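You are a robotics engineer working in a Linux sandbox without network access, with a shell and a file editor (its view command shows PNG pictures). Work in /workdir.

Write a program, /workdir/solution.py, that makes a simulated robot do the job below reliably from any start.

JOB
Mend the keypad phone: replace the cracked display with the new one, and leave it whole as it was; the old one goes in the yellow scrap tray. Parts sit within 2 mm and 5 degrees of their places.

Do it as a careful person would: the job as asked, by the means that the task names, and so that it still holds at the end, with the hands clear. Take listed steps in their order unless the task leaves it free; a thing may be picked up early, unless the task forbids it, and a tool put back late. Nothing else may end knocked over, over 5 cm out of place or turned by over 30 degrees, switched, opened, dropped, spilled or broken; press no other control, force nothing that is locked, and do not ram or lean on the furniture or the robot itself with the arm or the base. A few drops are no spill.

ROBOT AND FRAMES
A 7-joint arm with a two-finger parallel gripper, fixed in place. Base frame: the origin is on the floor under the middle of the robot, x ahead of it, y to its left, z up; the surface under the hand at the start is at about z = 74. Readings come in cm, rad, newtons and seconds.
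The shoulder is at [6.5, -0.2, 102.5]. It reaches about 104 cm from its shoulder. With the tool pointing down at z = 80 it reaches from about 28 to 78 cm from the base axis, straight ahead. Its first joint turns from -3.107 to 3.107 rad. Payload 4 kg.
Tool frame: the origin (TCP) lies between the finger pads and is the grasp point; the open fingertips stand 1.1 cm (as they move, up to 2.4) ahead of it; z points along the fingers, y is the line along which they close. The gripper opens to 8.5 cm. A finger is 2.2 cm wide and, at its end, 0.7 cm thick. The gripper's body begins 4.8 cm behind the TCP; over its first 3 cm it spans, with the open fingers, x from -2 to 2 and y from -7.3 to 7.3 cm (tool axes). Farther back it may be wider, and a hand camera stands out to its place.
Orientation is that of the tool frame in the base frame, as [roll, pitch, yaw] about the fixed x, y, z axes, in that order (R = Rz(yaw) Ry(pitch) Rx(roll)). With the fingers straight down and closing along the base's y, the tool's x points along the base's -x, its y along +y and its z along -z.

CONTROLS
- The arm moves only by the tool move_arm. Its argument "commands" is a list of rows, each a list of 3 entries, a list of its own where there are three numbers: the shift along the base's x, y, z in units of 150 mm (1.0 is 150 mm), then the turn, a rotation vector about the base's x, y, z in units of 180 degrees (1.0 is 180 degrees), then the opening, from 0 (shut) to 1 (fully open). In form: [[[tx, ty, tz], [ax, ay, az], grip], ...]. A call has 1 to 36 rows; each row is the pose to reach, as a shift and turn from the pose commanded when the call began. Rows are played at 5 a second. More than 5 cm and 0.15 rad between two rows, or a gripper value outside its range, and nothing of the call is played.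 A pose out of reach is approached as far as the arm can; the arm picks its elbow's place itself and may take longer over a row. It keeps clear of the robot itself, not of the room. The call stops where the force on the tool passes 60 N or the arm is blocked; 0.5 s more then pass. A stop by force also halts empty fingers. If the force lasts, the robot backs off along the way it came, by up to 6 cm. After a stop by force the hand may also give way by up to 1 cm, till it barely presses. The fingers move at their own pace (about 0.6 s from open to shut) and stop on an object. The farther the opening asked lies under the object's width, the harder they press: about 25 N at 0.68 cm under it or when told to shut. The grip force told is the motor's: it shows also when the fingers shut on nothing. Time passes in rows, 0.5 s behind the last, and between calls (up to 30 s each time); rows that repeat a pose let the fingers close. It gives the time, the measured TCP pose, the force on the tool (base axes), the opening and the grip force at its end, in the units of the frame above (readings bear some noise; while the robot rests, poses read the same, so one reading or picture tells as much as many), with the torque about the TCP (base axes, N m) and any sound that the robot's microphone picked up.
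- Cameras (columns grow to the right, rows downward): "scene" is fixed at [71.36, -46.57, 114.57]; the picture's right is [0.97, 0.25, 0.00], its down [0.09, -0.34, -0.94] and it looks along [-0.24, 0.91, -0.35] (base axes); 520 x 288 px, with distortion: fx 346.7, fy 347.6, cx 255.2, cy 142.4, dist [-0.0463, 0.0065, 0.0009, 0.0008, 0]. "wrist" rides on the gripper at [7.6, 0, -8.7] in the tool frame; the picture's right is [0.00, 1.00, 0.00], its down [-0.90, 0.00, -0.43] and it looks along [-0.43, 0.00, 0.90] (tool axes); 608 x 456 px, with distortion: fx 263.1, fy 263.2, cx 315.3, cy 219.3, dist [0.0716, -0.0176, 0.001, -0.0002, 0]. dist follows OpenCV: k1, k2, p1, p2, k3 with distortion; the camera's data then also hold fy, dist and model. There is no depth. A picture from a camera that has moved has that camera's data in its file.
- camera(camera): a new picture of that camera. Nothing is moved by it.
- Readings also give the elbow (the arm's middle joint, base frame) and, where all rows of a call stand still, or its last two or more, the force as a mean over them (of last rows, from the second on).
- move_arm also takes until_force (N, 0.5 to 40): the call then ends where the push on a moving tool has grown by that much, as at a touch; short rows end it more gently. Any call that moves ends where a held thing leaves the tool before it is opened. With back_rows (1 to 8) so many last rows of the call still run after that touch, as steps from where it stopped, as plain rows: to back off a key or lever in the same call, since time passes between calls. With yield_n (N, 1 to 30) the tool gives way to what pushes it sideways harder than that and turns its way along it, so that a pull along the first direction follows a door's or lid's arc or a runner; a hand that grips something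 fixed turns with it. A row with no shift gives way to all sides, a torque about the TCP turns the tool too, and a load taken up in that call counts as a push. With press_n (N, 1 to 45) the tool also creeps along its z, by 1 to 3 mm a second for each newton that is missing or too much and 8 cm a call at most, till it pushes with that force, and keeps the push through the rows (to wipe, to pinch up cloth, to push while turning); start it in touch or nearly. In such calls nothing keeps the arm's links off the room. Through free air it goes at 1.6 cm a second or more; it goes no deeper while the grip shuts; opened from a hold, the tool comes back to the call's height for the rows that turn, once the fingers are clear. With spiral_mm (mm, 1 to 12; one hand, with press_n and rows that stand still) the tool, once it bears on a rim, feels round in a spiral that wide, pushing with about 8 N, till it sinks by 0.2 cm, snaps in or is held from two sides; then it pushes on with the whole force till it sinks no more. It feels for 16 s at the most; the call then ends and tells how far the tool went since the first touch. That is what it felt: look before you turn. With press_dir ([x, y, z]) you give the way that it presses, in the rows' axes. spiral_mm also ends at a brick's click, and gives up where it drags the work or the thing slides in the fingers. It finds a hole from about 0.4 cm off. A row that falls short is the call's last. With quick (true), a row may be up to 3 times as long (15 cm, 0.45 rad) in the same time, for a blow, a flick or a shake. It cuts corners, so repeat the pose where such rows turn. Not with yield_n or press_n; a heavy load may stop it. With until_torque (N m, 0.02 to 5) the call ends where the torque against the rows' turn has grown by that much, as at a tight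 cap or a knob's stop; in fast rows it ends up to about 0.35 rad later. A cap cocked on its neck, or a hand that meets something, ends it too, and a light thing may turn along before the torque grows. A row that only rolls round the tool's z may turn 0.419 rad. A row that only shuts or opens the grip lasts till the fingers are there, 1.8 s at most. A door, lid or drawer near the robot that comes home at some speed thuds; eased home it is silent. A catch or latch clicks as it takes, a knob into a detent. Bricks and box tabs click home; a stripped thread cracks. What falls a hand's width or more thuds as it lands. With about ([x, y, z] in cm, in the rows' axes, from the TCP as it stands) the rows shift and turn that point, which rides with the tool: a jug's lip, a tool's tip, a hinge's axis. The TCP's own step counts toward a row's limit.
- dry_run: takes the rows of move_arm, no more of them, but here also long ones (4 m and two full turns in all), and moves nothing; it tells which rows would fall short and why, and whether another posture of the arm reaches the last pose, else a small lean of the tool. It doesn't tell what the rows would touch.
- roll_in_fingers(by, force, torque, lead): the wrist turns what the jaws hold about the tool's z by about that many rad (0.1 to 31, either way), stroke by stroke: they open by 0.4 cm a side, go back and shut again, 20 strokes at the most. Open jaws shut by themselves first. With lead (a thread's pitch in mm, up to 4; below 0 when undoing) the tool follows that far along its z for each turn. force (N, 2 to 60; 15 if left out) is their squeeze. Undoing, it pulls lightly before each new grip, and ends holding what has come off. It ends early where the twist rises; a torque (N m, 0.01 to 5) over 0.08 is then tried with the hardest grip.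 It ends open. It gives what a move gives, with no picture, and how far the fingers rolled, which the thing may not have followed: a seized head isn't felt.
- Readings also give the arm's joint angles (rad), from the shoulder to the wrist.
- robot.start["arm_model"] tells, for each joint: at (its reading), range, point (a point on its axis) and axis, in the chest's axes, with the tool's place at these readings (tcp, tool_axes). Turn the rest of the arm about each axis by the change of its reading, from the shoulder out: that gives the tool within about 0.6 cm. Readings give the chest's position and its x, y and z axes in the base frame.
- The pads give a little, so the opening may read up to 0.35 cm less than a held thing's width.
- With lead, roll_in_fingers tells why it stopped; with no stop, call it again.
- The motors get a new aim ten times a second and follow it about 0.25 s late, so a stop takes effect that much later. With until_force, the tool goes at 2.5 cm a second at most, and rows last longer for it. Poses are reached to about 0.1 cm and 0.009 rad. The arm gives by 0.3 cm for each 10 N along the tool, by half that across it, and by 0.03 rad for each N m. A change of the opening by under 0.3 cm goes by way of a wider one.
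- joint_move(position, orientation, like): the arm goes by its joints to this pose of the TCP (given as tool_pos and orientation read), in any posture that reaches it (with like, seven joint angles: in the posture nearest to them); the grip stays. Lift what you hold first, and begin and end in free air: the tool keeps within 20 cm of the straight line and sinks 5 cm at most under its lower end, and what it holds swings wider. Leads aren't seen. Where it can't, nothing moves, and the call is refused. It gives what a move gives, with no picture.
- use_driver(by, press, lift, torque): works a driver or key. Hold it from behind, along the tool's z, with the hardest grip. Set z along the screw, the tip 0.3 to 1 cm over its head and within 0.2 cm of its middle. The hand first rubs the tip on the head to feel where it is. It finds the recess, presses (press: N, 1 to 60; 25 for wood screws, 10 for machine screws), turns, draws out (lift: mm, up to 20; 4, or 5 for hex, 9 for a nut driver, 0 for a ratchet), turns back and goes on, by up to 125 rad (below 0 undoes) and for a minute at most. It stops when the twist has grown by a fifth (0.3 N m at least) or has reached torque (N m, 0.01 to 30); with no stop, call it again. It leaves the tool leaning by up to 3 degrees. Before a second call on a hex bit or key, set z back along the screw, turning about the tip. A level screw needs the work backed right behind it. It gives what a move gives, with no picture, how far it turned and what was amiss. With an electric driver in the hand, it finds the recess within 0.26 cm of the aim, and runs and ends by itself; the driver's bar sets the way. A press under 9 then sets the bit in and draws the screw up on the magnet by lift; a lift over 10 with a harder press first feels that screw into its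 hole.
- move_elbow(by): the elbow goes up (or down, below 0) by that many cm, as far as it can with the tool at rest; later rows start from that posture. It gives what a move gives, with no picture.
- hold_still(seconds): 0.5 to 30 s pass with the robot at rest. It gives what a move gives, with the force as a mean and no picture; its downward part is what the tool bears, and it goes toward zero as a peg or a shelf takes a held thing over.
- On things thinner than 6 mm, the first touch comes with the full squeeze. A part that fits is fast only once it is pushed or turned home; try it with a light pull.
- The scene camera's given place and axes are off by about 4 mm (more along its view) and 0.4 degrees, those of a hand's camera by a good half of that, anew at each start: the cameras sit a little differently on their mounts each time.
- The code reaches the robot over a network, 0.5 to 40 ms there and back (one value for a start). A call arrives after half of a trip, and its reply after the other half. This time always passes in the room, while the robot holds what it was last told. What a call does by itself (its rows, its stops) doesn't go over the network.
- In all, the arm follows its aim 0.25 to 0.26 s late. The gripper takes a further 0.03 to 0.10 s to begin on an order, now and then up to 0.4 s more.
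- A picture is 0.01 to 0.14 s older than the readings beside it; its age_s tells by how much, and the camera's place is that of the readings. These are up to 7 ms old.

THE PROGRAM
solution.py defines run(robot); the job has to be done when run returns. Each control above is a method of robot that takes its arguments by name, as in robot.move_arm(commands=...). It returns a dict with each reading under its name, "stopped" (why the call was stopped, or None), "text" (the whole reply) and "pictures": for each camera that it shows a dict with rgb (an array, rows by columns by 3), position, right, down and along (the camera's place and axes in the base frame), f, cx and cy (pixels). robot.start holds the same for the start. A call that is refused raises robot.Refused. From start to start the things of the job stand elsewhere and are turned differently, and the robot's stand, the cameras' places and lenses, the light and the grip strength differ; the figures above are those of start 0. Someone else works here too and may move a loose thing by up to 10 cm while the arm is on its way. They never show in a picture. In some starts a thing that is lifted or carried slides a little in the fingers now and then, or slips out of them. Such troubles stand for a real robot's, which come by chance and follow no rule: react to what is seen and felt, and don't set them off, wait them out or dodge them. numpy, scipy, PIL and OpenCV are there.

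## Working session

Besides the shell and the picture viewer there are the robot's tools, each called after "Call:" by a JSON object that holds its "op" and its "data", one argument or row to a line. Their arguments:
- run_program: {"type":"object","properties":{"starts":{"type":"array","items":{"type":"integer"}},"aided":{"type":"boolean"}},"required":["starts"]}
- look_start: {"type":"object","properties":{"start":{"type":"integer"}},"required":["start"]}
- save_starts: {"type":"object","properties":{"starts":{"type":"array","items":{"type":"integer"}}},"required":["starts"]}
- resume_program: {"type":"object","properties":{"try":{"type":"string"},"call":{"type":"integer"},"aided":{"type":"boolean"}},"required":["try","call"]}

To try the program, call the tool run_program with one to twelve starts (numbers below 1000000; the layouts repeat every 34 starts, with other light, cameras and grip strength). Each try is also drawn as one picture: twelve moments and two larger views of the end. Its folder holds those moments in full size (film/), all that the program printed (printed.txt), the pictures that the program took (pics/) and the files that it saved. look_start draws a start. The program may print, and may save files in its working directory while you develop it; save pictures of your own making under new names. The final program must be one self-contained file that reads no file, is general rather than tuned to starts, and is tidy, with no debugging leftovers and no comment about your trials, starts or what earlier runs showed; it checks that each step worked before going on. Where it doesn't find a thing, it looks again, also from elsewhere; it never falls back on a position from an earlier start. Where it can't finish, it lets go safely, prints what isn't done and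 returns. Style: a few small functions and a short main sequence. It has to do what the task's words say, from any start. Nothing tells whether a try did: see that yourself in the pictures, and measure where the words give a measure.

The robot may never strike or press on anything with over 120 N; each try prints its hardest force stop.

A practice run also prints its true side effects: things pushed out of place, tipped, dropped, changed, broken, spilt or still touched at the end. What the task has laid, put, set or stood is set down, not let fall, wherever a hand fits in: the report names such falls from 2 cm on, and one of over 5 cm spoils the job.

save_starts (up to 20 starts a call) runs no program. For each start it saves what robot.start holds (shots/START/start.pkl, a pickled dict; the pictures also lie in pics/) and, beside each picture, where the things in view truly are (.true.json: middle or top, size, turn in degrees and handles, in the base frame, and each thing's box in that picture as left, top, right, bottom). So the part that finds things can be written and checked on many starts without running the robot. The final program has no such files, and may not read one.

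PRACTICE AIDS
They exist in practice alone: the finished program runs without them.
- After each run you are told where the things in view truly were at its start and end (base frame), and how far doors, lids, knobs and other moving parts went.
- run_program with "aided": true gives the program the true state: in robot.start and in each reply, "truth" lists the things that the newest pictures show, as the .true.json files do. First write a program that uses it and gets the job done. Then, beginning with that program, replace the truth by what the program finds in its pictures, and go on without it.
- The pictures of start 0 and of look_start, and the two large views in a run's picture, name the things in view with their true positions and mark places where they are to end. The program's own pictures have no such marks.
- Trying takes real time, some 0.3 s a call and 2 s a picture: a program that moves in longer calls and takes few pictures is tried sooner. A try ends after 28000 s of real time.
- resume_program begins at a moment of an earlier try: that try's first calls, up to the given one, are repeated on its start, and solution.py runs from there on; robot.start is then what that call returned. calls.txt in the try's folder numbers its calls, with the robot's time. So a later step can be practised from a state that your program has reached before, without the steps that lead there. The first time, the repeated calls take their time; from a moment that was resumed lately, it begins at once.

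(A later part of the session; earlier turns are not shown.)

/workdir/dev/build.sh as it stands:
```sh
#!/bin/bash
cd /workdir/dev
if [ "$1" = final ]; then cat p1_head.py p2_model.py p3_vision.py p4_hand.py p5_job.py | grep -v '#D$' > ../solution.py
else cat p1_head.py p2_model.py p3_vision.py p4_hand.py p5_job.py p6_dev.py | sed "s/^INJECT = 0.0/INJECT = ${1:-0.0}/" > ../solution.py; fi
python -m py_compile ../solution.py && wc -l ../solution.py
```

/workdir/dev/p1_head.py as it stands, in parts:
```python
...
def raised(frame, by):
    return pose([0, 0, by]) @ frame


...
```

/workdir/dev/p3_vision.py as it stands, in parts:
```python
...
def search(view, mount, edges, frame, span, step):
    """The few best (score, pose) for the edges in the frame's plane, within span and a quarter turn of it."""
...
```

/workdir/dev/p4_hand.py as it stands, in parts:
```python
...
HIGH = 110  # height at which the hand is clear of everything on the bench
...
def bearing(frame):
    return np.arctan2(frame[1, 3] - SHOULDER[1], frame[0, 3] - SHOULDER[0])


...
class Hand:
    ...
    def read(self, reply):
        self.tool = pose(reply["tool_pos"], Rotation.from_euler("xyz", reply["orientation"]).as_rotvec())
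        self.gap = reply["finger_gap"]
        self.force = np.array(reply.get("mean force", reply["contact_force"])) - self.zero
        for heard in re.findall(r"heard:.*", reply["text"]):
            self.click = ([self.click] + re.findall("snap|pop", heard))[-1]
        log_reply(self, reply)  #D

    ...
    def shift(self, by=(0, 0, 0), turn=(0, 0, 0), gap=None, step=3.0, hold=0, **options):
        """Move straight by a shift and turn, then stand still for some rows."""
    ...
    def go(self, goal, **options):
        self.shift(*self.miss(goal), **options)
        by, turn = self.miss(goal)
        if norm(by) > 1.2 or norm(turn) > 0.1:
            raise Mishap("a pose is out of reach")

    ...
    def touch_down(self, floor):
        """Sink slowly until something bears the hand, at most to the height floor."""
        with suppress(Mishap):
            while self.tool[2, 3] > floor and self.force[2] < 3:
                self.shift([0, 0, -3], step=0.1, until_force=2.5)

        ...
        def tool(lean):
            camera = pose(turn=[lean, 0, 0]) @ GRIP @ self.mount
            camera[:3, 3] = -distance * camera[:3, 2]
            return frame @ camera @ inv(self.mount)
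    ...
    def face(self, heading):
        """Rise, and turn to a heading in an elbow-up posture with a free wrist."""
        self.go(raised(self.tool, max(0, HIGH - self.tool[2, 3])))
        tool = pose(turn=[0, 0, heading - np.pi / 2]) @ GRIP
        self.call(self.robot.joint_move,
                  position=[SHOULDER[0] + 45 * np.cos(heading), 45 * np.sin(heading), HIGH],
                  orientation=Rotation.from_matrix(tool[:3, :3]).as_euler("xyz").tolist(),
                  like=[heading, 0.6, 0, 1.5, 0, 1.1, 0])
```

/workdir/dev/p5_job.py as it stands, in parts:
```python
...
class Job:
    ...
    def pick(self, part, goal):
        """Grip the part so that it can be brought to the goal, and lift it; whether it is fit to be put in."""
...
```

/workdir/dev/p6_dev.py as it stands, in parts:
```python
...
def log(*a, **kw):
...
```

Call:
{"op": "run_program", "data": {
  "starts": [15,27,29,30,32,33,34,35,36,37,38,39],
  "aided": true
}}

```text
start 15: the program ran to its end; ended at 433 s after 365 calls; force stops 0; side effects: none; picture: runs/017_start15/film.png
truly, at the start (base frame, cm): new display middle [20.6, 63.9, 75.5], turned -68.0 degrees; phone keypad middle [27.7, 47.5, 78.1], turned -45.0 degrees; display retainer middle [31.4, 51.2, 77.9], turned -45.0 degrees; red front shell middle [29.7, 49.5, 77.9], turned -45.0 degrees; cracked display middle [31.4, 51.2, 78.0], turned -45.0 degrees; scrap top [57.3, 21.9, 74.4], turned -45.0 degrees; clamped keypad phone middle [29.6, 49.4, 76.0], turned -45.0 degrees; repair leaflet middle [62.9, 50.5, 87.3], turned -42.0 degrees; yellow scrap tray middle [57.3, 21.9, 75.2], turned -45.0 degrees; display rest middle [20.6, 63.9, 74.6], turned -68.0 degrees
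truly, at the end (base frame, cm): new display middle [31.4, 51.1, 78.0], turned -45.0 degrees; phone keypad middle [27.7, 47.5, 78.1], turned -45.0 degrees; red front shell middle [29.7, 49.5, 77.9], turned -45.0 degrees; cracked display middle [57.2, 21.9, 74.6], turned -45.0 degrees; scrap top [57.3, 21.9, 74.4], turned -45.0 degrees; clamped keypad phone middle [29.6, 49.4, 76.0], turned -45.0 degrees; display rest middle [20.6, 63.9, 74.6], turned -68.0 degrees; purple test plug middle [4.9, 63.4, 74.5], turned 45.0 degrees; repair leaflet middle [62.9, 50.5, 87.3], turned -42.0 degrees; blue test plug middle [1.9, 61.4, 74.6], turned 45.0 degrees; yellow test plug middle [-0.2, 58.6, 74.6], turned 45.0 degrees; test speaker middle [6.4, 76.4, 78.5], turned -45.0 degrees; stock carton of wick middle [41.6, 86.3, 78.2], turned -47.0 degrees; yellow scrap tray middle [57.3, 21.9, 75.2], turned -45.0 degrees; stock carton of fuses middle [37.0, 91.0, 77.3], turned -41.0 degrees
Mishap: the hand was stopped in row 5: the held thing left the tool
The phone is mended.

start 27: the program ran to its end; ended at 398 s after 330 calls; force stops 0; side effects: none; picture: runs/017_start27/film.png
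truly, at the start (base frame, cm): new display middle [31.9, 64.6, 75.5], turned -46.0 degrees; phone keypad middle [38.3, 51.1, 78.1], turned -45.0 degrees; red front shell middle [40.3, 53.0, 77.9], turned -45.0 degrees; cracked display middle [42.0, 54.7, 78.0], turned -45.0 degrees; scrap top [67.9, 25.5, 74.4], turned -45.0 degrees; yellow test plug middle [10.4, 62.2, 74.6], turned 45.0 degrees; blue test plug middle [12.5, 65.0, 74.6], turned 45.0 degrees; purple test plug middle [15.5, 67.0, 74.5], turned 45.0 degrees; display rest middle [31.9, 64.6, 74.6], turned -46.0 degrees; test speaker middle [17.0, 79.9, 78.5], turned -45.0 degrees; clamped keypad phone middle [40.2, 53.0, 76.0], turned -45.0 degrees
truly, at the end (base frame, cm): new display middle [42.1, 54.7, 78.0], turned -45.0 degrees; phone keypad middle [38.3, 51.1, 78.1], turned -45.0 degrees; red front shell middle [40.3, 53.0, 77.9], turned -45.0 degrees; cracked display middle [68.0, 25.4, 74.6], turned -45.0 degrees; scrap top [67.9, 25.5, 74.4], turned -45.0 degrees; clamped keypad phone middle [40.2, 53.0, 76.0], turned -45.0 degrees; display rest middle [31.9, 64.6, 74.6], turned -46.0 degrees; repair leaflet middle [63.2, 59.5, 87.3], turned -43.0 degrees; purple test plug middle [15.5, 67.0, 74.5], turned 45.0 degrees; blue test plug middle [12.5, 65.0, 74.6], turned 45.0 degrees; yellow test plug middle [10.4, 62.2, 74.6], turned 45.0 degrees; test speaker middle [17.0, 79.9, 78.5], turned -45.0 degrees; yellow scrap tray middle [67.9, 25.5, 75.2], turned -45.0 degrees
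The phone is mended.

start 29: the program ran to its end; ended at 444 s after 376 calls; force stops 0; side effects: none; picture: runs/017_start29/film.png
truly, at the start (base frame, cm): new display middle [18.1, 57.4, 75.5], turned -23.0 degrees; phone keypad middle [27.7, 47.5, 78.1], turned -45.0 degrees; display retainer middle [31.4, 51.2, 77.9], turned -45.0 degrees; red front shell middle [29.7, 49.5, 77.9], turned -45.0 degrees; cracked display middle [31.4, 51.2, 78.0], turned -45.0 degrees; scrap top [57.3, 21.9, 74.4], turned -45.0 degrees; yellow scrap tray middle [57.3, 21.9, 75.2], turned -45.0 degrees; clamped keypad phone middle [29.6, 49.4, 76.0], turned -45.0 degrees; repair leaflet middle [53.7, 60.1, 87.3], turned -41.0 degrees
truly, at the end (base frame, cm): new display middle [31.3, 51.2, 78.0], turned -45.0 degrees; phone keypad middle [27.7, 47.5, 78.1], turned -45.0 degrees; display retainer middle [31.4, 51.2, 77.9], turned -45.0 degrees; red front shell middle [29.7, 49.5, 77.9], turned -45.0 degrees; cracked display middle [57.3, 21.7, 74.6], turned -46.0 degrees; scrap top [57.3, 21.9, 74.4], turned -45.0 degrees; clamped keypad phone middle [29.6, 49.4, 76.0], turned -45.0 degrees; display rest middle [18.1, 57.4, 74.6], turned -23.0 degrees; repair leaflet middle [53.7, 60.1, 87.3], turned -41.0 degrees; purple test plug middle [4.9, 63.4, 74.5], turned 45.0 degrees; blue test plug middle [1.9, 61.4, 74.6], turned 45.0 degrees; yellow test plug middle [-0.2, 58.6, 74.6], turned 45.0 degrees; test speaker middle [6.4, 76.4, 78.5], turned -45.0 degrees; yellow scrap tray middle [57.3, 21.9, 75.2], turned -45.0 degrees
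Mishap: the hand was stopped in row 8: the held thing left the tool
The phone is mended.

start 30: the program ran to its end; ended at 448 s after 366 calls; force stops 0; side effects: none; picture: runs/017_start30/film.png
truly, at the start (base frame, cm): new display middle [25.8, 55.8, 75.5], turned -36.0 degrees; phone keypad middle [34.8, 47.5, 78.1], turned -45.0 degrees; red front shell middle [36.8, 49.5, 77.9], turned -45.0 degrees; cracked display middle [38.5, 51.2, 78.0], turned -45.0 degrees; scrap top [64.3, 21.9, 74.4], turned -45.0 degrees; clamped keypad phone middle [36.7, 49.4, 76.0], turned -45.0 degrees; yellow scrap tray middle [64.3, 21.9, 75.2], turned -45.0 degrees
truly, at the end (base frame, cm): new display middle [38.4, 51.2, 78.0], turned -45.0 degrees; phone keypad middle [34.8, 47.5, 78.1], turned -45.0 degrees; display retainer middle [38.5, 51.2, 77.9], turned -45.0 degrees; red front shell middle [36.8, 49.5, 77.9], turned -45.0 degrees; cracked display middle [64.2, 21.9, 74.6], turned -45.0 degrees; clamped keypad phone middle [36.7, 49.4, 76.0], turned -45.0 degrees; display rest middle [25.8, 55.8, 74.6], turned -36.0 degrees; repair leaflet middle [58.6, 59.3, 87.3], turned -46.0 degrees; purple test plug middle [11.9, 63.4, 74.5], turned 45.0 degrees; blue test plug middle [9.0, 61.4, 74.6], turned 45.0 degrees; yellow test plug middle [6.8, 58.6, 74.6], turned 45.0 degrees; test speaker middle [13.4, 76.4, 78.5], turned -45.0 degrees; stock carton of wick middle [48.7, 86.3, 78.2], turned -47.0 degrees; yellow scrap tray middle [64.3, 21.9, 75.2], turned -45.0 degrees
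The phone is mended.

start 32: the program ran to its end; ended at 488 s after 404 calls; force stops 0; side effects: none; picture: runs/017_start32/film.png
truly, at the start (base frame, cm): new display middle [26.0, 53.0, 75.5], turned -62.0 degrees; phone keypad middle [41.9, 47.5, 78.1], turned -45.0 degrees; red front shell middle [43.8, 49.5, 77.9], turned -45.0 degrees; cracked display middle [45.5, 51.2, 78.0], turned -45.0 degrees; scrap top [71.4, 21.9, 74.4], turned -45.0 degrees; yellow scrap tray middle [71.4, 21.9, 75.2], turned -45.0 degrees
truly, at the end (base frame, cm): new display middle [45.5, 51.1, 78.0], turned -45.0 degrees; phone keypad middle [41.9, 47.5, 78.1], turned -45.0 degrees; red front shell middle [43.8, 49.5, 77.9], turned -45.0 degrees; cracked display middle [71.5, 21.8, 74.6], turned -45.0 degrees; scrap top [71.4, 21.9, 74.4], turned -45.0 degrees; clamped keypad phone middle [43.8, 49.4, 76.0], turned -45.0 degrees; display rest middle [26.0, 53.0, 74.6], turned -62.0 degrees; repair leaflet middle [68.7, 59.0, 87.3], turned -52.0 degrees; purple test plug middle [19.0, 63.4, 74.5], turned 45.0 degrees; blue test plug middle [16.0, 61.5, 74.6], turned 45.0 degrees; yellow test plug middle [13.9, 58.6, 74.6], turned 45.0 degrees; test speaker middle [20.5, 76.4, 78.5], turned -45.0 degrees; stock carton of wick middle [55.8, 86.3, 78.2], turned -47.0 degrees; yellow scrap tray middle [71.4, 21.9, 75.2], turned -45.0 degrees; stock carton of fuses middle [51.1, 91.0, 77.3], turned -41.0 degrees
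Mishap: the front shell has moved
The phone is mended.

start 33: the program ran to its end; ended at 396 s after 334 calls; force stops 0; side effects: none; picture: runs/017_start33/film.png
truly, at the start (base frame, cm): new display middle [36.8, 53.3, 75.5], turned -37.0 degrees; phone keypad middle [38.3, 36.9, 78.1], turned -45.0 degrees; red front shell middle [40.3, 38.9, 77.9], turned -45.0 degrees; cracked display middle [42.0, 40.6, 78.0], turned -45.0 degrees; scrap top [67.9, 11.3, 74.4], turned -45.0 degrees; clamped keypad phone middle [40.2, 38.8, 76.0], turned -45.0 degrees; purple test plug middle [15.5, 52.8, 74.5], turned 45.0 degrees; yellow test plug middle [10.4, 48.0, 74.6], turned 45.0 degrees; blue test plug middle [12.5, 50.8, 74.6], turned 45.0 degrees; display rest middle [36.8, 53.3, 74.6], turned -37.0 degrees; test speaker middle [17.0, 65.8, 78.5], turned -45.0 degrees
truly, at the end (base frame, cm): new display middle [41.9, 40.6, 78.0], turned -45.0 degrees; phone keypad middle [38.3, 36.9, 78.1], turned -45.0 degrees; display retainer middle [42.0, 40.6, 77.9], turned -45.0 degrees; red front shell middle [40.3, 38.9, 77.9], turned -45.0 degrees; cracked display middle [68.1, 11.5, 74.6], turned -45.0 degrees; scrap top [67.9, 11.4, 74.4], turned -45.0 degrees; clamped keypad phone middle [40.2, 38.8, 76.0], turned -45.0 degrees; display rest middle [36.8, 53.3, 74.6], turned -37.0 degrees; repair leaflet middle [65.3, 50.7, 87.3], turned -44.0 degrees; purple test plug middle [15.5, 52.8, 74.5], turned 45.0 degrees; blue test plug middle [12.5, 50.8, 74.6], turned 45.0 degrees; yellow test plug middle [10.4, 48.0, 74.6], turned 45.0 degrees; test speaker middle [17.0, 65.8, 78.5], turned -45.0 degrees; yellow scrap tray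 middle [67.9, 11.4, 75.2], turned -45.0 degrees; stock carton of fuses middle [47.6, 80.4, 77.3], turned -41.0 degrees
The phone is mended.

start 34: the program ran to its end; ended at 477 s after 391 calls; force stops 0; side effects: none; picture: runs/017_start34/film.png
truly, at the start (base frame, cm): new display middle [33.3, 52.7, 75.5], turned -62.0 degrees; phone keypad middle [41.9, 40.5, 78.1], turned -45.0 degrees; red front shell middle [43.8, 42.4, 77.9], turned -45.0 degrees; cracked display middle [45.5, 44.1, 78.0], turned -45.0 degrees; scrap top [71.4, 14.9, 74.4], turned -45.0 degrees; clamped keypad phone middle [43.8, 42.4, 76.0], turned -45.0 degrees; display rest middle [33.3, 52.7, 74.6], turned -62.0 degrees; yellow test plug middle [13.9, 51.6, 74.6], turned 45.0 degrees; purple test plug middle [19.0, 56.4, 74.5], turned 45.0 degrees
truly, at the end (base frame, cm): new display middle [45.5, 44.1, 78.0], turned -45.0 degrees; phone keypad middle [41.9, 40.5, 78.1], turned -45.0 degrees; display retainer middle [45.5, 44.1, 77.9], turned -45.0 degrees; red front shell middle [43.8, 42.4, 77.9], turned -45.0 degrees; cracked display middle [71.5, 14.7, 74.6], turned -45.0 degrees; scrap top [71.4, 14.9, 74.4], turned -45.0 degrees; clamped keypad phone middle [43.8, 42.4, 76.0], turned -45.0 degrees; display rest middle [33.3, 52.7, 74.6], turned -62.0 degrees; repair leaflet middle [75.4, 48.3, 87.3], turned -45.0 degrees; purple test plug middle [19.0, 56.4, 74.5], turned 45.0 degrees; blue test plug middle [16.0, 54.4, 74.6], turned 45.0 degrees; yellow test plug middle [13.9, 51.6, 74.6], turned 45.0 degrees; test speaker middle [20.5, 69.3, 78.5], turned -45.0 degrees; stock carton of wick middle [55.8, 79.3, 78.2], turned -47.0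 degrees; yellow scrap tray middle [71.4, 14.9, 75.2], turned -45.0 degrees; stock carton of fuses middle [51.1, 83.9, 77.3], turned -41.0 degrees
Mishap: the hand was stopped in row 5: the held thing left the tool
The phone is mended.

start 35: the program ran to its end; ended at 449 s after 371 calls; force stops 0; side effects: none; picture: runs/017_start35/film.png
truly, at the start (base frame, cm): new display middle [28.5, 66.9, 75.5], turned -34.0 degrees; phone keypad middle [38.3, 58.1, 78.1], turned -45.0 degrees; red front shell middle [40.3, 60.1, 77.9], turned -45.0 degrees; cracked display middle [42.0, 61.8, 78.0], turned -45.0 degrees; scrap top [67.9, 32.5, 74.4], turned -45.0 degrees; yellow scrap tray middle [67.9, 32.5, 75.2], turned -45.0 degrees; clamped keypad phone middle [40.2, 60.0, 76.0], turned -45.0 degrees
truly, at the end (base frame, cm): new display middle [42.0, 61.8, 78.0], turned -45.0 degrees; phone keypad middle [38.3, 58.1, 78.1], turned -45.0 degrees; red front shell middle [40.3, 60.1, 77.9], turned -45.0 degrees; cracked display middle [68.3, 32.5, 74.6], turned -45.0 degrees; scrap top [67.9, 32.5, 74.4], turned -45.0 degrees; clamped keypad phone middle [40.2, 60.0, 76.0], turned -45.0 degrees; display rest middle [28.5, 66.9, 74.6], turned -34.0 degrees; repair leaflet middle [61.8, 67.5, 87.3], turned -47.0 degrees; purple test plug middle [15.5, 74.0, 74.5], turned 45.0 degrees; blue test plug middle [12.5, 72.1, 74.6], turned 45.0 degrees; yellow test plug middle [10.4, 69.2, 74.6], turned 45.0 degrees; test speaker middle [17.0, 87.0, 78.5], turned -45.0 degrees; stock carton of wick middle [52.2, 97.0, 78.2], turned -47.0 degrees; yellow scrap tray middle [67.9, 32.5, 75.2], turned -45.0 degrees; stock carton of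 fuses middle [47.6, 101.6, 77.3], turned -41.0 degrees
The phone is mended.

start 36: the program ran to its end; ended at 511 s after 415 calls; force stops 0; side effects: none; picture: runs/017_start36/film.png
truly, at the start (base frame, cm): new display middle [26.4, 61.3, 75.5], turned -75.0 degrees; phone keypad middle [38.3, 51.1, 78.1], turned -45.0 degrees; red front shell middle [40.3, 53.0, 77.9], turned -45.0 degrees; cracked display middle [42.0, 54.7, 78.0], turned -45.0 degrees; scrap top [67.9, 25.5, 74.4], turned -45.0 degrees; yellow scrap tray middle [67.9, 25.5, 75.2], turned -45.0 degrees; clamped keypad phone middle [40.2, 53.0, 76.0], turned -45.0 degrees; repair leaflet middle [68.4, 56.0, 87.3], turned -46.0 degrees
truly, at the end (base frame, cm): new display middle [42.0, 54.8, 78.0], turned -44.0 degrees; phone keypad middle [38.3, 51.1, 78.1], turned -45.0 degrees; display retainer middle [42.0, 54.7, 77.9], turned -45.0 degrees; red front shell middle [40.3, 53.0, 77.9], turned -45.0 degrees; cracked display middle [67.8, 25.5, 74.6], turned -45.0 degrees; scrap top [67.9, 25.5, 74.4], turned -45.0 degrees; clamped keypad phone middle [40.2, 53.0, 76.0], turned -45.0 degrees; display rest middle [26.4, 61.3, 74.6], turned -75.0 degrees; repair leaflet middle [68.4, 56.0, 87.3], turned -46.0 degrees; purple test plug middle [15.5, 67.0, 74.5], turned 45.0 degrees; blue test plug middle [12.5, 65.0, 74.6], turned 45.0 degrees; yellow test plug middle [10.4, 62.2, 74.6], turned 45.0 degrees; test speaker middle [17.0, 79.9, 78.5], turned -45.0 degrees; stock carton of wick middle [52.2, 89.9, 78.2], turned -47.0 degrees; yellow scrap tray middle [67.9, 25.5, 75.2], turned -45.0 degrees; stock carton of fuses middle [47.6, 94.5, 77.3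], turned -41.0 degrees
Mishap: the hand was stopped in row 6: the held thing left the tool
Mishap: the hand was stopped in row 2: the held thing left the tool
The phone is mended.

start 37: the program ran to its end; ended at 411 s after 339 calls; force stops 0; side effects: none; picture: runs/017_start37/film.png
truly, at the start (base frame, cm): new display middle [35.1, 68.9, 75.5], turned -43.0 degrees; phone keypad middle [41.9, 47.5, 78.1], turned -45.0 degrees; red front shell middle [43.8, 49.5, 77.9], turned -45.0 degrees; cracked display middle [45.5, 51.2, 78.0], turned -45.0 degrees; scrap top [71.4, 21.9, 74.4], turned -45.0 degrees; clamped keypad phone middle [43.8, 49.4, 76.0], turned -45.0 degrees; yellow test plug middle [13.9, 58.6, 74.6], turned 45.0 degrees; blue test plug middle [16.1, 61.4, 74.6], turned 45.0 degrees; purple test plug middle [19.0, 63.4, 74.5], turned 45.0 degrees; display rest middle [35.1, 68.9, 74.6], turned -43.0 degrees; test speaker middle [20.5, 76.4, 78.5], turned -45.0 degrees
truly, at the end (base frame, cm): new display middle [45.6, 51.2, 78.0], turned -45.0 degrees; phone keypad middle [41.9, 47.5, 78.1], turned -45.0 degrees; red front shell middle [43.8, 49.5, 77.9], turned -45.0 degrees; cracked display middle [71.6, 21.8, 74.6], turned -45.0 degrees; scrap top [71.4, 21.9, 74.4], turned -45.0 degrees; clamped keypad phone middle [43.8, 49.4, 76.0], turned -45.0 degrees; display rest middle [35.1, 68.9, 74.6], turned -43.0 degrees; repair leaflet middle [72.7, 53.7, 87.3], turned -44.0 degrees; purple test plug middle [19.0, 63.4, 74.5], turned 45.0 degrees; blue test plug middle [16.1, 61.4, 74.6], turned 45.0 degrees; yellow test plug middle [13.9, 58.6, 74.6], turned 45.0 degrees; test speaker middle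 [20.5, 76.4, 78.5], turned -45.0 degrees; yellow scrap tray middle [71.4, 21.9, 75.2], turned -45.0 degrees; stock carton of fuses middle [51.1, 91.0, 77.3], turned -41.0 degrees
The phone is mended.

start 38: the program ran to its end; ended at 462 s after 381 calls; force stops 0; side effects: none; picture: runs/017_start38/film.png
truly, at the start (base frame, cm): new display middle [32.3, 73.3, 75.5], turned -62.0 degrees; phone keypad middle [41.9, 54.6, 78.1], turned -45.0 degrees; display retainer middle [45.5, 58.3, 77.9], turned -45.0 degrees; red front shell middle [43.8, 56.6, 77.9], turned -45.0 degrees; cracked display middle [45.5, 58.3, 78.0], turned -45.0 degrees; scrap top [71.4, 29.0, 74.4], turned -45.0 degrees; clamped keypad phone middle [43.8, 56.5, 76.0], turned -45.0 degrees; yellow scrap tray middle [71.4, 29.0, 75.2], turned -45.0 degrees
truly, at the end (base frame, cm): new display middle [45.5, 58.2, 78.0], turned -45.0 degrees; phone keypad middle [41.9, 54.6, 78.1], turned -45.0 degrees; display retainer middle [45.5, 58.3, 77.9], turned -45.0 degrees; red front shell middle [43.8, 56.6, 77.9], turned -45.0 degrees; cracked display middle [71.4, 29.0, 74.6], turned -45.0 degrees; scrap top [71.4, 29.0, 74.4], turned -45.0 degrees; clamped keypad phone middle [43.8, 56.5, 76.0], turned -45.0 degrees; display rest middle [32.3, 73.3, 74.6], turned -62.0 degrees; repair leaflet middle [73.2, 56.0, 87.3], turned -45.0 degrees; purple test plug middle [19.0, 70.5, 74.5], turned 45.0 degrees; blue test plug middle [16.0, 68.5, 74.6], turned 45.0 degrees; yellow test plug middle [13.9, 65.7, 74.6], turned 45.0 degrees; test speaker middle [20.5, 83.4, 78.5], turned -45.0 degrees; stock carton of wick middle [55.8, 93.4, 78.2], turned -47.0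 degrees; yellow scrap tray middle [71.4, 29.0, 75.2], turned -45.0 degrees; stock carton of fuses middle [51.1, 98.1, 77.3], turned -41.0 degrees
Mishap: the hand was stopped in row 3: the held thing left the tool
The phone is mended.

start 39: the program ran to its end; ended at 447 s after 371 calls; force stops 0; side effects: none; picture: runs/017_start39/film.png
truly, at the start (base frame, cm): new display middle [18.5, 47.0, 75.5], turned -78.0 degrees; phone keypad middle [34.8, 40.4, 78.1], turned -45.0 degrees; red front shell middle [36.8, 42.4, 77.9], turned -45.0 degrees; cracked display middle [38.5, 44.1, 78.0], turned -45.0 degrees; scrap top [64.3, 14.8, 74.4], turned -45.0 degrees; display rest middle [18.5, 47.0, 74.6], turned -78.0 degrees; yellow test plug middle [6.9, 51.5, 74.6], turned 45.0 degrees; blue test plug middle [9.0, 54.4, 74.6], turned 45.0 degrees; purple test plug middle [12.0, 56.4, 74.5], turned 45.0 degrees; clamped keypad phone middle [36.7, 42.4, 76.0], turned -45.0 degrees; test speaker middle [13.4, 69.3, 78.5], turned -45.0 degrees
truly, at the end (base frame, cm): new display middle [38.5, 44.1, 78.0], turned -45.0 degrees; phone keypad middle [34.8, 40.4, 78.1], turned -45.0 degrees; display retainer middle [38.5, 44.1, 77.9], turned -45.0 degrees; red front shell middle [36.8, 42.4, 77.9], turned -45.0 degrees; cracked display middle [64.4, 14.7, 74.6], turned -44.0 degrees; scrap top [64.3, 14.8, 74.4], turned -45.0 degrees; clamped keypad phone middle [36.7, 42.4, 76.0], turned -45.0 degrees; display rest middle [18.5, 47.0, 74.6], turned -78.0 degrees; repair leaflet middle [65.8, 48.3, 87.3], turned -38.0 degrees; purple test plug middle [12.0, 56.4, 74.5], turned 45.0 degrees; blue test plug middle [9.0, 54.4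, 74.6], turned 45.0 degrees; yellow test plug middle [6.9, 51.5, 74.6], turned 45.0 degrees; test speaker middle [13.4, 69.3, 78.5], turned -45.0 degrees; stock carton of wick middle [48.7, 79.3, 78.2], turned -47.0 degrees; yellow scrap tray middle [64.3, 14.8, 75.2], turned -45.0 degrees; stock carton of fuses middle [44.1, 83.9, 77.3], turned -41.0 degrees
The phone is mended.
```

```bash
cd /workdir; python dev/ev.py 017 | cut -c1-170
```

```text
== 017_start15 The phone is mended. 366
  #95 MISHAP row 5: the held thing left the tool
   ppss {'score': '0.51', 'calibration': 0.86, 'stays': 0.4, 'top': '73.97', 'held': 0.78}
== 017_start27 The phone is mended. 331
   ppss {'score': '0.54', 'calibration': 0.86, 'stays': 0.61, 'top': '73.98', 'held': 0.86}
== 017_start29 The phone is mended. 377
  #125 MISHAP row 8: the held thing left the tool
   ppss {'score': '0.58', 'calibration': 0.86, 'stays': 0.6, 'top': '73.96', 'held': 0.77}
== 017_start30 The phone is mended. 367
   ppss {'score': '0.48', 'calibration': 0.85, 'stays': 0.51, 'top': '73.98', 'held': 0.81}
== 017_start32 The phone is mended. 405
   #284 MOVED red front shell [52.4, 31.2, 74.6] [56.9, 23.6, 74.6] -45.0 -42.0 0
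  #288 MISHAP the front shell has moved
  #310 pick front shell lean 0.00 grip 1
   ppss {'score': '0.56', 'calibration': 0.86, 'stays': 0.0, 'top': '73.99', 'held': 0.77}
== 017_start33 The phone is mended. 335
   ppss {'score': '0.48', 'calibration': 0.85, 'stays': 0.53, 'top': '73.97', 'held': 0.9}
== 017_start34 The phone is mended. 392
  #157 MISHAP row 5: the held thing left the tool
  #173 pick new display lean 0.00 grip 3
   ppss {'score': '0.56', 'calibration': 0.84, 'stays': 0.54, 'top': '73.98', 'held': 0.77}
== 017_start35 The phone is mended. 372
   ppss {'score': '0.53', 'calibration': 0.88, 'stays': 0.55, 'top': '73.98', 'held': 0.86}
== 017_start36 The phone is mended. 416
  #220 MISHAP row 6: the held thing left the tool
  #254 MISHAP row 2: the held thing left the tool
   #257 ['out of reach, approached as far as the arm can: row 8 (row 8: joint 4 at its end (1 is at the shoulder); short by 2.7 cm and 0.0 rad)']
  #269 OFF retainer [0.07 0.35 0.33] [-6.35 -0.74 3.29]
   ppss {'score': '0.52', 'calibration': 0.85, 'stays': 0.36, 'top': '73.97', 'held': 0.79}
== 017_start37 The phone is mended. 340
   ppss {'score': '0.56', 'calibration': 0.89, 'stays': 0.52, 'top': '73.98', 'held': 0.77}
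== 017_start38 The phone is mended. 382
  #350 MISHAP row 3: the held thing left the tool
   #353 ['out of reach, approached as far as the arm can: row 6 (row 6: joint 4 at its end (1 is at the shoulder); short by 1.3 cm and 0.0 rad)']
   ppss {'score': '0.49', 'calibration': 0.86, 'stays': 0.59, 'top': '73.99', 'held': 0.79}
== 017_start39 The phone is mended. 372
   ppss {'score': '0.52', 'calibration': 0.87, 'stays': 0.53, 'top': '73.98', 'held': 0.82}
```

```bash
cd /workdir/dev; python - <<'EOF'
def sub(f, a, b, n=1):
    s=open(f).read(); assert s.count(a)>=1, (f,a); open(f,'w').write(s.replace(a,b,n))
sub('p5_job.py','''                with suppress(Mishap):
                    self.hand.face(bearing(self.hand.tool))
''','')
sub('p4_hand.py','self.go(raised(self.tool, max(0, HIGH - self.tool[2, 3])))','self.shift([0, 0, max(0, HIGH - self.tool[2, 3])])')
EOF
cat > slips.py <<'EOF'
import glob,re,sys
for d in sorted(sum((glob.glob('/workdir/runs/%s*'%a) for a in sys.argv[1:]),[])):
    try: M=open(d+'/moves.txt').read().split('\n'); L=open(d+'/log.txt').read().split('\n')
    except: continue
    for k,l in enumerate(M):
        if 'left the tool' in l:
            n=int(l.split()[0]); pick=[x for x in L if ' pick ' in x and int(x.split()[0][1:])<=n][-1]
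            g=[x for x in L if ' gripped ' in x and int(x.split()[0][1:])<=n]
            gt=[float(x.split()[1]) for x in M if x and g and x.split()[0]==g[-1].split()[0][1:]]
            nxt=[x for x in L if ' sight '+' '.join(pick.split()[2:-4]) in x and int(x.split()[0][1:])>n]
            pos=lambda s: re.sub(' +',' ',re.search(r'\[.*?\]',s)[0])
            print(d.split('/')[-1], ' '.join(pick.split()[2:4]), 'held %.1f s'%(float(l.split()[1])-gt[0]) if gt else '', pos(M[k-1]),'->',pos(l), '| then', pos(nxt[0]) if nxt else '', nxt[0].split()[-1] if nxt else '')
EOF
python slips.py 012 013 014 015 017
```

```text
013_start2 cracked display held 4.6 s [-0. 2.42 4.92] -> [26.9 0.76 4.78] | then  
013_start5 cracked display held 10.8 s [39.03 -0.06 0.88] -> [39.1 -0.02 0.76] | then  
014_start31 retainer lean held 2.1 s [18.43 0.41 0.2 ] -> [18.26 0.38 1.13] | then [0.01 0.01 0. ] 0
015_start13 cracked display held 4.3 s [-0. 2.36 4.86] -> [24.73 0.83 4.74] | then [39. -0.11 0. ] 0
015_start15 new display held 4.2 s [-16.41 3.8 4.92] -> [-6.32 3.09 4.64] | then [ 0.01 -0. 0. ] 0
015_start17 retainer lean held 3.3 s [18.97 1.09 1.27] -> [18.96 1.05 4.96] | then [-0. -0.01 0. ] 0
015_start17 retainer lean held 5.5 s [0.15 2.44 4.81] -> [0.09 2.42 4.82] | then [-0.03 -0.02 0. ] 0
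017_start15 retainer lean held 4.6 s [0.01 2.45 5. ] -> [11.02 -4.02 4.84] | then [11.75 -4.01 0.03] 0
017_start29 cracked display held 3.6 s [-0.02 2.45 4.88] -> [16.54 1.42 4.68] | then [14.71 1.36 -0.02] 0
017_start34 new display held 4.4 s [-14.59 -0.2 4.84] -> [-0.04 2.44 4.76] | then [-7.03 1.49 0.05] 0
017_start36 retainer lean held 1.7 s [11.09 -3.92 0.12] -> [11.07 -3.96 0.93] | then [10.83 -3.92 -0.04] 0
017_start36 retainer lean held 5.2 s [-0.2 2.68 5.02] -> [-0.24 2.64 4.87] | then [0.07 2.75 3.92] 6
017_start38 front shell held 68.4 s [-0.1 0.36 4.4 ] -> [0.03 0.15 4.78] | then [-0.01 -0. 3.29] 0
```

```bash
cd /workdir/dev; bash build.sh 0.45
```

```text
905 ../solution.py
```

Call:
{"op": "run_program", "data": {
  "starts": [40,41,42,43,44,45,46,47],
  "aided": true
}}

```text
start 40: the program ran to its end; ended at 780 s after 619 calls; force stops 0; side effects: none; picture: runs/018_start40/film.png
truly, at the start (base frame, cm): new display middle [24.9, 59.3, 75.5], turned -32.0 degrees; phone keypad middle [34.8, 40.4, 78.1], turned -45.0 degrees; red front shell middle [36.8, 42.4, 77.9], turned -45.0 degrees; cracked display middle [38.5, 44.1, 78.0], turned -45.0 degrees; scrap top [64.3, 14.8, 74.4], turned -45.0 degrees; clamped keypad phone middle [36.7, 42.4, 76.0], turned -45.0 degrees; display rest middle [24.9, 59.3, 74.6], turned -32.0 degrees; purple test plug middle [12.0, 56.4, 74.5], turned 45.0 degrees; yellow test plug middle [6.9, 51.5, 74.6], turned 45.0 degrees; blue test plug middle [9.0, 54.4, 74.6], turned 45.0 degrees; test speaker middle [13.4, 69.3, 78.5], turned -45.0 degrees; repair leaflet middle [62.0, 45.9, 87.3], turned -43.0 degrees
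truly, at the end (base frame, cm): new display middle [38.5, 44.1, 78.0], turned -45.0 degrees; phone keypad middle [34.8, 40.5, 78.1], turned -44.0 degrees; display retainer middle [38.5, 44.1, 77.9], turned -45.0 degrees; red front shell middle [36.8, 42.4, 77.9], turned -45.0 degrees; cracked display middle [64.4, 14.8, 74.6], turned -45.0 degrees; scrap top [64.4, 14.9, 74.4], turned -45.0 degrees; clamped keypad phone middle [36.7, 42.4, 76.0], turned -45.0 degrees; repair leaflet middle [62.0, 45.9, 87.3], turned -43.0 degrees; display rest middle [24.9, 59.3, 74.6], turned -32.0 degrees; purple test plug middle [12.0, 56.4, 74.5], turned 45.0 degrees; blue test plug middle [9.0, 54.4, 74.6], turned 45.0 degrees; yellow test plug middle [6.9, 51.5, 74.6], turned 45.0 degrees; test speaker middle [13.4, 69.3, 78.5], turned -45.0 degrees; yellow scrap tray middle [64.4, 14.9, 75.2], turned -45.0 degrees
Mishap: injected
Mishap: the retainer has moved
Mishap: injected
Mishap: injected
Mishap: the retainer was not found
The phone is mended.

start 41: the program ran to its end; ended at 859 s after 623 calls; force stops 0; side effects: none; picture: runs/018_start41/film.png
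truly, at the start (base frame, cm): new display middle [22.9, 51.9, 75.5], turned -33.0 degrees; phone keypad middle [34.8, 40.5, 78.1], turned -45.0 degrees; red front shell middle [36.8, 42.4, 77.9], turned -45.0 degrees; cracked display middle [38.5, 44.1, 78.0], turned -45.0 degrees; scrap top [64.3, 14.9, 74.4], turned -45.0 degrees; clamped keypad phone middle [36.7, 42.4, 76.0], turned -45.0 degrees; repair leaflet middle [67.0, 41.6, 87.3], turned -44.0 degrees; display rest middle [22.9, 51.9, 74.6], turned -33.0 degrees
truly, at the end (base frame, cm): new display middle [38.4, 44.1, 78.0], turned -45.0 degrees; phone keypad middle [34.8, 40.5, 78.1], turned -45.0 degrees; display retainer middle [39.9, 39.1, 75.7], turned -46.0 degrees; red front shell middle [45.3, 24.2, 74.6], turned -45.0 degrees; cracked display middle [64.3, 15.0, 74.6], turned -45.0 degrees; scrap top [64.3, 14.8, 74.4], turned -45.0 degrees; yellow scrap tray middle [64.3, 14.8, 75.2], turned -45.0 degrees; repair leaflet middle [67.0, 41.6, 87.3], turned -44.0 degrees; clamped keypad phone middle [36.7, 42.4, 76.0], turned -45.0 degrees
Mishap: injected
Mishap: the retainer was not found
Mishap: the retainer was not found
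Mishap: the retainer was not found
Mishap: the retainer was not found
Mishap: the retainer was not found
Mishap: the retainer was not found
Mishap: the retainer was not found
Not done: clip on the retainer; clip on the front shell

start 42: the program ran to its end; ended at 721 s after 575 calls; force stops 1, the hardest at 60 N; side effects: none; picture: runs/018_start42/film.png
truly, at the start (base frame, cm): new display middle [22.8, 65.9, 75.5], turned -56.0 degrees; phone keypad middle [38.3, 58.1, 78.1], turned -45.0 degrees; red front shell middle [40.3, 60.1, 77.9], turned -45.0 degrees; cracked display middle [42.0, 61.8, 78.0], turned -45.0 degrees; scrap top [67.9, 32.5, 74.4], turned -45.0 degrees
truly, at the end (base frame, cm): new display middle [42.0, 61.8, 78.0], turned -45.0 degrees; phone keypad middle [38.3, 58.1, 78.1], turned -45.0 degrees; display retainer middle [42.0, 61.8, 77.9], turned -45.0 degrees; red front shell middle [40.3, 60.1, 77.9], turned -45.0 degrees; cracked display middle [67.9, 32.6, 74.6], turned -45.0 degrees; scrap top [67.9, 32.5, 74.4], turned -45.0 degrees; clamped keypad phone middle [40.2, 60.0, 76.0], turned -45.0 degrees; display rest middle [22.8, 65.9, 74.6], turned -56.0 degrees; repair leaflet middle [69.5, 66.8, 87.3], turned -44.0 degrees; purple test plug middle [15.5, 74.0, 74.5], turned 45.0 degrees; blue test plug middle [12.5, 72.1, 74.6], turned 45.0 degrees; yellow test plug middle [10.4, 69.2, 74.6], turned 45.0 degrees; test speaker middle [17.0, 87.0, 78.5], turned -45.0 degrees; stock carton of wick middle [52.2, 97.0, 78.2], turned -47.0 degrees; yellow scrap tray middle [67.9, 32.5, 75.2], turned -45.0 degrees
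Mishap: injected
Mishap: injected
Mishap: injected
Mishap: the hand was stopped in row 2: the force on the tool passed its limit at 60 N (the readings are from after the stop)
Mishap: injected
The phone is mended.

start 43: the program ran to its end; ended at 640 s after 518 calls; force stops 0; side effects: none; picture: runs/018_start43/film.png
truly, at the start (base frame, cm): new display middle [34.7, 66.1, 75.5], turned -54.0 degrees; phone keypad middle [41.9, 47.5, 78.1], turned -45.0 degrees; red front shell middle [43.8, 49.5, 77.9], turned -45.0 degrees; cracked display middle [45.5, 51.2, 78.0], turned -45.0 degrees; scrap top [71.4, 21.9, 74.4], turned -45.0 degrees; yellow scrap tray middle [71.4, 21.9, 75.2], turned -45.0 degrees
truly, at the end (base frame, cm): new display middle [45.5, 51.2, 78.0], turned -45.0 degrees; phone keypad middle [41.8, 47.5, 78.1], turned -45.0 degrees; display retainer middle [45.5, 51.2, 77.9], turned -45.0 degrees; red front shell middle [43.8, 49.5, 77.9], turned -45.0 degrees; cracked display middle [71.6, 22.0, 74.6], turned -45.0 degrees; scrap top [71.4, 21.9, 74.4], turned -45.0 degrees; clamped keypad phone middle [43.8, 49.4, 76.0], turned -45.0 degrees; display rest middle [34.7, 66.1, 74.6], turned -54.0 degrees; repair leaflet middle [70.2, 57.4, 87.3], turned -37.0 degrees; purple test plug middle [19.0, 63.4, 74.5], turned 45.0 degrees; blue test plug middle [16.0, 61.5, 74.6], turned 45.0 degrees; yellow test plug middle [13.9, 58.6, 74.6], turned 45.0 degrees; test speaker middle [20.5, 76.4, 78.5], turned -45.0 degrees; stock carton of wick middle [55.8, 86.3, 78.2], turned -47.0 degrees; yellow scrap tray middle [71.4, 21.9, 75.2], turned -45.0 degrees; stock carton of fuses middle [51.1, 91.0,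 77.3], turned -41.0 degrees
Mishap: injected
Mishap: injected
The phone is mended.

start 44: the program ran to its end; ended at 527 s after 447 calls; force stops 0; side effects: none; picture: runs/018_start44/film.png
truly, at the start (base frame, cm): new display middle [20.8, 51.6, 75.5], turned -42.0 degrees; phone keypad middle [38.3, 44.0, 78.1], turned -45.0 degrees; red front shell middle [40.3, 46.0, 77.9], turned -45.0 degrees; cracked display middle [42.0, 47.7, 78.0], turned -45.0 degrees; scrap top [67.9, 18.4, 74.4], turned -45.0 degrees; clamped keypad phone middle [40.2, 45.9, 76.0], turned -45.0 degrees; display rest middle [20.8, 51.6, 74.6], turned -42.0 degrees; repair leaflet middle [64.3, 56.2, 87.3], turned -41.0 degrees; yellow scrap tray middle [67.9, 18.4, 75.2], turned -45.0 degrees; yellow test plug middle [10.4, 55.1, 74.6], turned 45.0 degrees; purple test plug middle [15.5, 59.9, 74.5], turned 45.0 degrees; blue test plug middle [12.5, 57.9, 74.6], turned 45.0 degrees
truly, at the end (base frame, cm): new display middle [42.0, 47.7, 78.0], turned -45.0 degrees; phone keypad middle [38.3, 44.0, 78.1], turned -45.0 degrees; red front shell middle [40.3, 46.0, 77.9], turned -45.0 degrees; cracked display middle [67.9, 18.5, 74.6], turned -45.0 degrees; scrap top [67.9, 18.4, 74.4], turned -45.0 degrees; clamped keypad phone middle [40.2, 45.9, 76.0], turned -45.0 degrees; display rest middle [20.8, 51.6, 74.6], turned -42.0 degrees; repair leaflet middle [64.3, 56.2, 87.3], turned -41.0 degrees; purple test plug middle [15.5, 59.9, 74.5], turned 45.0 degrees; blue test plug middle [12.5, 57.9, 74.6], turned 45.0 degrees; yellow test plug middle [10.4, 55.1, 74.6], turned 45.0 degrees; test speaker middle [17.0, 72.8, 78.5], turned -45.0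 degrees; stock carton of wick middle [52.2, 82.8, 78.2], turned -47.0 degrees; yellow scrap tray middle [67.9, 18.4, 75.2], turned -45.0 degrees; stock carton of fuses middle [47.6, 87.5, 77.3], turned -41.0 degrees
Mishap: injected
Mishap: injected
Mishap: injected
Mishap: injected
The phone is mended.

start 45: the program ran to its end; ended at 1080 s after 824 calls; force stops 0; side effects: none; picture: runs/018_start45/film.png
truly, at the start (base frame, cm): new display middle [37.2, 60.6, 75.5], turned -37.0 degrees; phone keypad middle [41.9, 47.5, 78.1], turned -45.0 degrees; red front shell middle [43.8, 49.5, 77.9], turned -45.0 degrees; cracked display middle [45.5, 51.2, 78.0], turned -45.0 degrees; scrap top [71.4, 21.9, 74.4], turned -45.0 degrees; yellow scrap tray middle [71.4, 21.9, 75.2], turned -45.0 degrees
truly, at the end (base frame, cm): new display middle [39.6, 57.2, 74.7], turned 143.0 degrees; phone keypad middle [41.8, 47.5, 78.1], turned -45.0 degrees; display retainer middle [48.7, 39.0, 74.3], turned -45.0 degrees; red front shell middle [52.2, 30.9, 74.6], turned -45.0 degrees; cracked display middle [71.2, 21.8, 74.6], turned -45.0 degrees; scrap top [71.4, 21.9, 74.4], turned -45.0 degrees; yellow scrap tray middle [71.4, 21.9, 75.2], turned -45.0 degrees; repair leaflet middle [67.8, 60.0, 87.3], turned -49.0 degrees; clamped keypad phone middle [43.8, 49.4, 76.0], turned -45.0 degrees
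Mishap: injected
Mishap: injected
Mishap: injected
Mishap: the new display was not found
Mishap: the new display was not found
Mishap: the new display was not found
Mishap: the new display was not found
Mishap: the new display was not found
Mishap: the new display was not found
Mishap: the new display was not found
Not done: put in the new display; clip on the retainer; clip on the front shell

start 46: the program ran to its end; ended at 982 s after 757 calls; force stops 0; side effects: none; picture: runs/018_start46/film.png
truly, at the start (base frame, cm): new display middle [36.0, 70.3, 75.5], turned -26.0 degrees; phone keypad middle [41.9, 54.6, 78.1], turned -45.0 degrees; red front shell middle [43.8, 56.6, 77.9], turned -45.0 degrees; cracked display middle [45.5, 58.3, 78.0], turned -45.0 degrees; scrap top [71.4, 29.0, 74.4], turned -45.0 degrees; clamped keypad phone middle [43.8, 56.5, 76.0], turned -45.0 degrees
truly, at the end (base frame, cm): new display middle [36.0, 70.3, 75.5], turned -26.0 degrees; phone keypad middle [41.9, 54.6, 78.1], turned -45.0 degrees; display retainer middle [48.7, 50.5, 74.3], turned -42.0 degrees; red front shell middle [52.3, 38.2, 74.6], turned -45.0 degrees; cracked display middle [51.4, 52.6, 74.7], turned 139.0 degrees; scrap top [71.4, 29.0, 74.4], turned -45.0 degrees; clamped keypad phone middle [43.8, 56.5, 76.0], turned -45.0 degrees; repair leaflet middle [71.1, 63.8, 87.3], turned -47.0 degrees; display rest middle [36.0, 70.3, 74.6], turned -26.0 degrees; yellow scrap tray middle [71.4, 29.0, 75.2], turned -45.0 degrees; yellow test plug middle [13.9, 65.7, 74.6], turned 45.0 degrees
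Mishap: injected
Mishap: injected
Mishap: the retainer does not come free
Mishap: the fingers missed the retainer
Mishap: injected
Mishap: the cracked display was not found
Mishap: the cracked display was not found
Mishap: the cracked display was not found
Mishap: the cracked display was not found
Mishap: the cracked display has moved
Mishap: the cracked display was not found
Mishap: the cracked display was not found
Not done: put the cracked display in the tray; put in the new display; clip on the retainer; clip on the front shell

start 47: the program ran to its end; ended at 477 s after 402 calls; force stops 0; side effects: none; picture: runs/018_start47/film.png
truly, at the start (base frame, cm): new display middle [21.0, 54.6, 75.5], turned -10.0 degrees; phone keypad middle [31.3, 44.0, 78.1], turned -45.0 degrees; red front shell middle [33.2, 46.0, 77.9], turned -45.0 degrees; cracked display middle [34.9, 47.7, 78.0], turned -45.0 degrees; scrap top [60.8, 18.4, 74.4], turned -45.0 degrees; display rest middle [21.0, 54.6, 74.6], turned -10.0 degrees; clamped keypad phone middle [33.2, 45.9, 76.0], turned -45.0 degrees; yellow test plug middle [3.3, 55.1, 74.6], turned 45.0 degrees; purple test plug middle [8.4, 59.9, 74.5], turned 45.0 degrees; blue test plug middle [5.4, 57.9, 74.6], turned 45.0 degrees; test speaker middle [9.9, 72.8, 78.5], turned -45.0 degrees
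truly, at the end (base frame, cm): new display middle [28.3, 53.3, 74.2], turned 20.0 degrees; phone keypad middle [31.3, 44.0, 78.1], turned -45.0 degrees; display retainer middle [38.1, 35.3, 74.3], turned -45.0 degrees; red front shell middle [41.8, 27.6, 74.6], turned -45.0 degrees; cracked display middle [60.7, 18.5, 74.6], turned -45.0 degrees; scrap top [60.8, 18.4, 74.4], turned -45.0 degrees; clamped keypad phone middle [33.2, 45.9, 76.0], turned -45.0 degrees; display rest middle [20.9, 54.6, 74.6], turned -10.0 degrees; purple test plug middle [8.4, 59.9, 74.5], turned 45.0 degrees; blue test plug middle [5.4, 57.9, 74.6], turned 45.0 degrees; yellow test plug middle [3.3, 55.1, 74.6], turned 45.0 degrees; test speaker middle [9.9, 72.8, 78.5], turned -45.0 degrees; repair leaflet middle [60.1, 50.4, 87.3], turned -48.0 degrees; stock carton of fuses middle [40.5, 87.5, 77.3], turned -41.0 degrees; stock carton of swabs middle [35.9, 92.1, 79.2], turned -44.0 degrees; bench multimeter middle [7.4, 90.2, 78.2], turned -45.0 degrees
Mishap: injected
Mishap: injected
Mishap: injected
Mishap: the fingers did not get down beside the new display
Mishap: the fingers did not get down beside the new display
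Mishap: the fingers did not get down beside the new display
Mishap: the fingers did not get down beside the new display
Mishap: the fingers did not get down beside the new display
Mishap: the fingers did not get down beside the new display
Mishap: the fingers did not get down beside the new display
Not done: put in the new display; clip on the retainer; clip on the front shell
```

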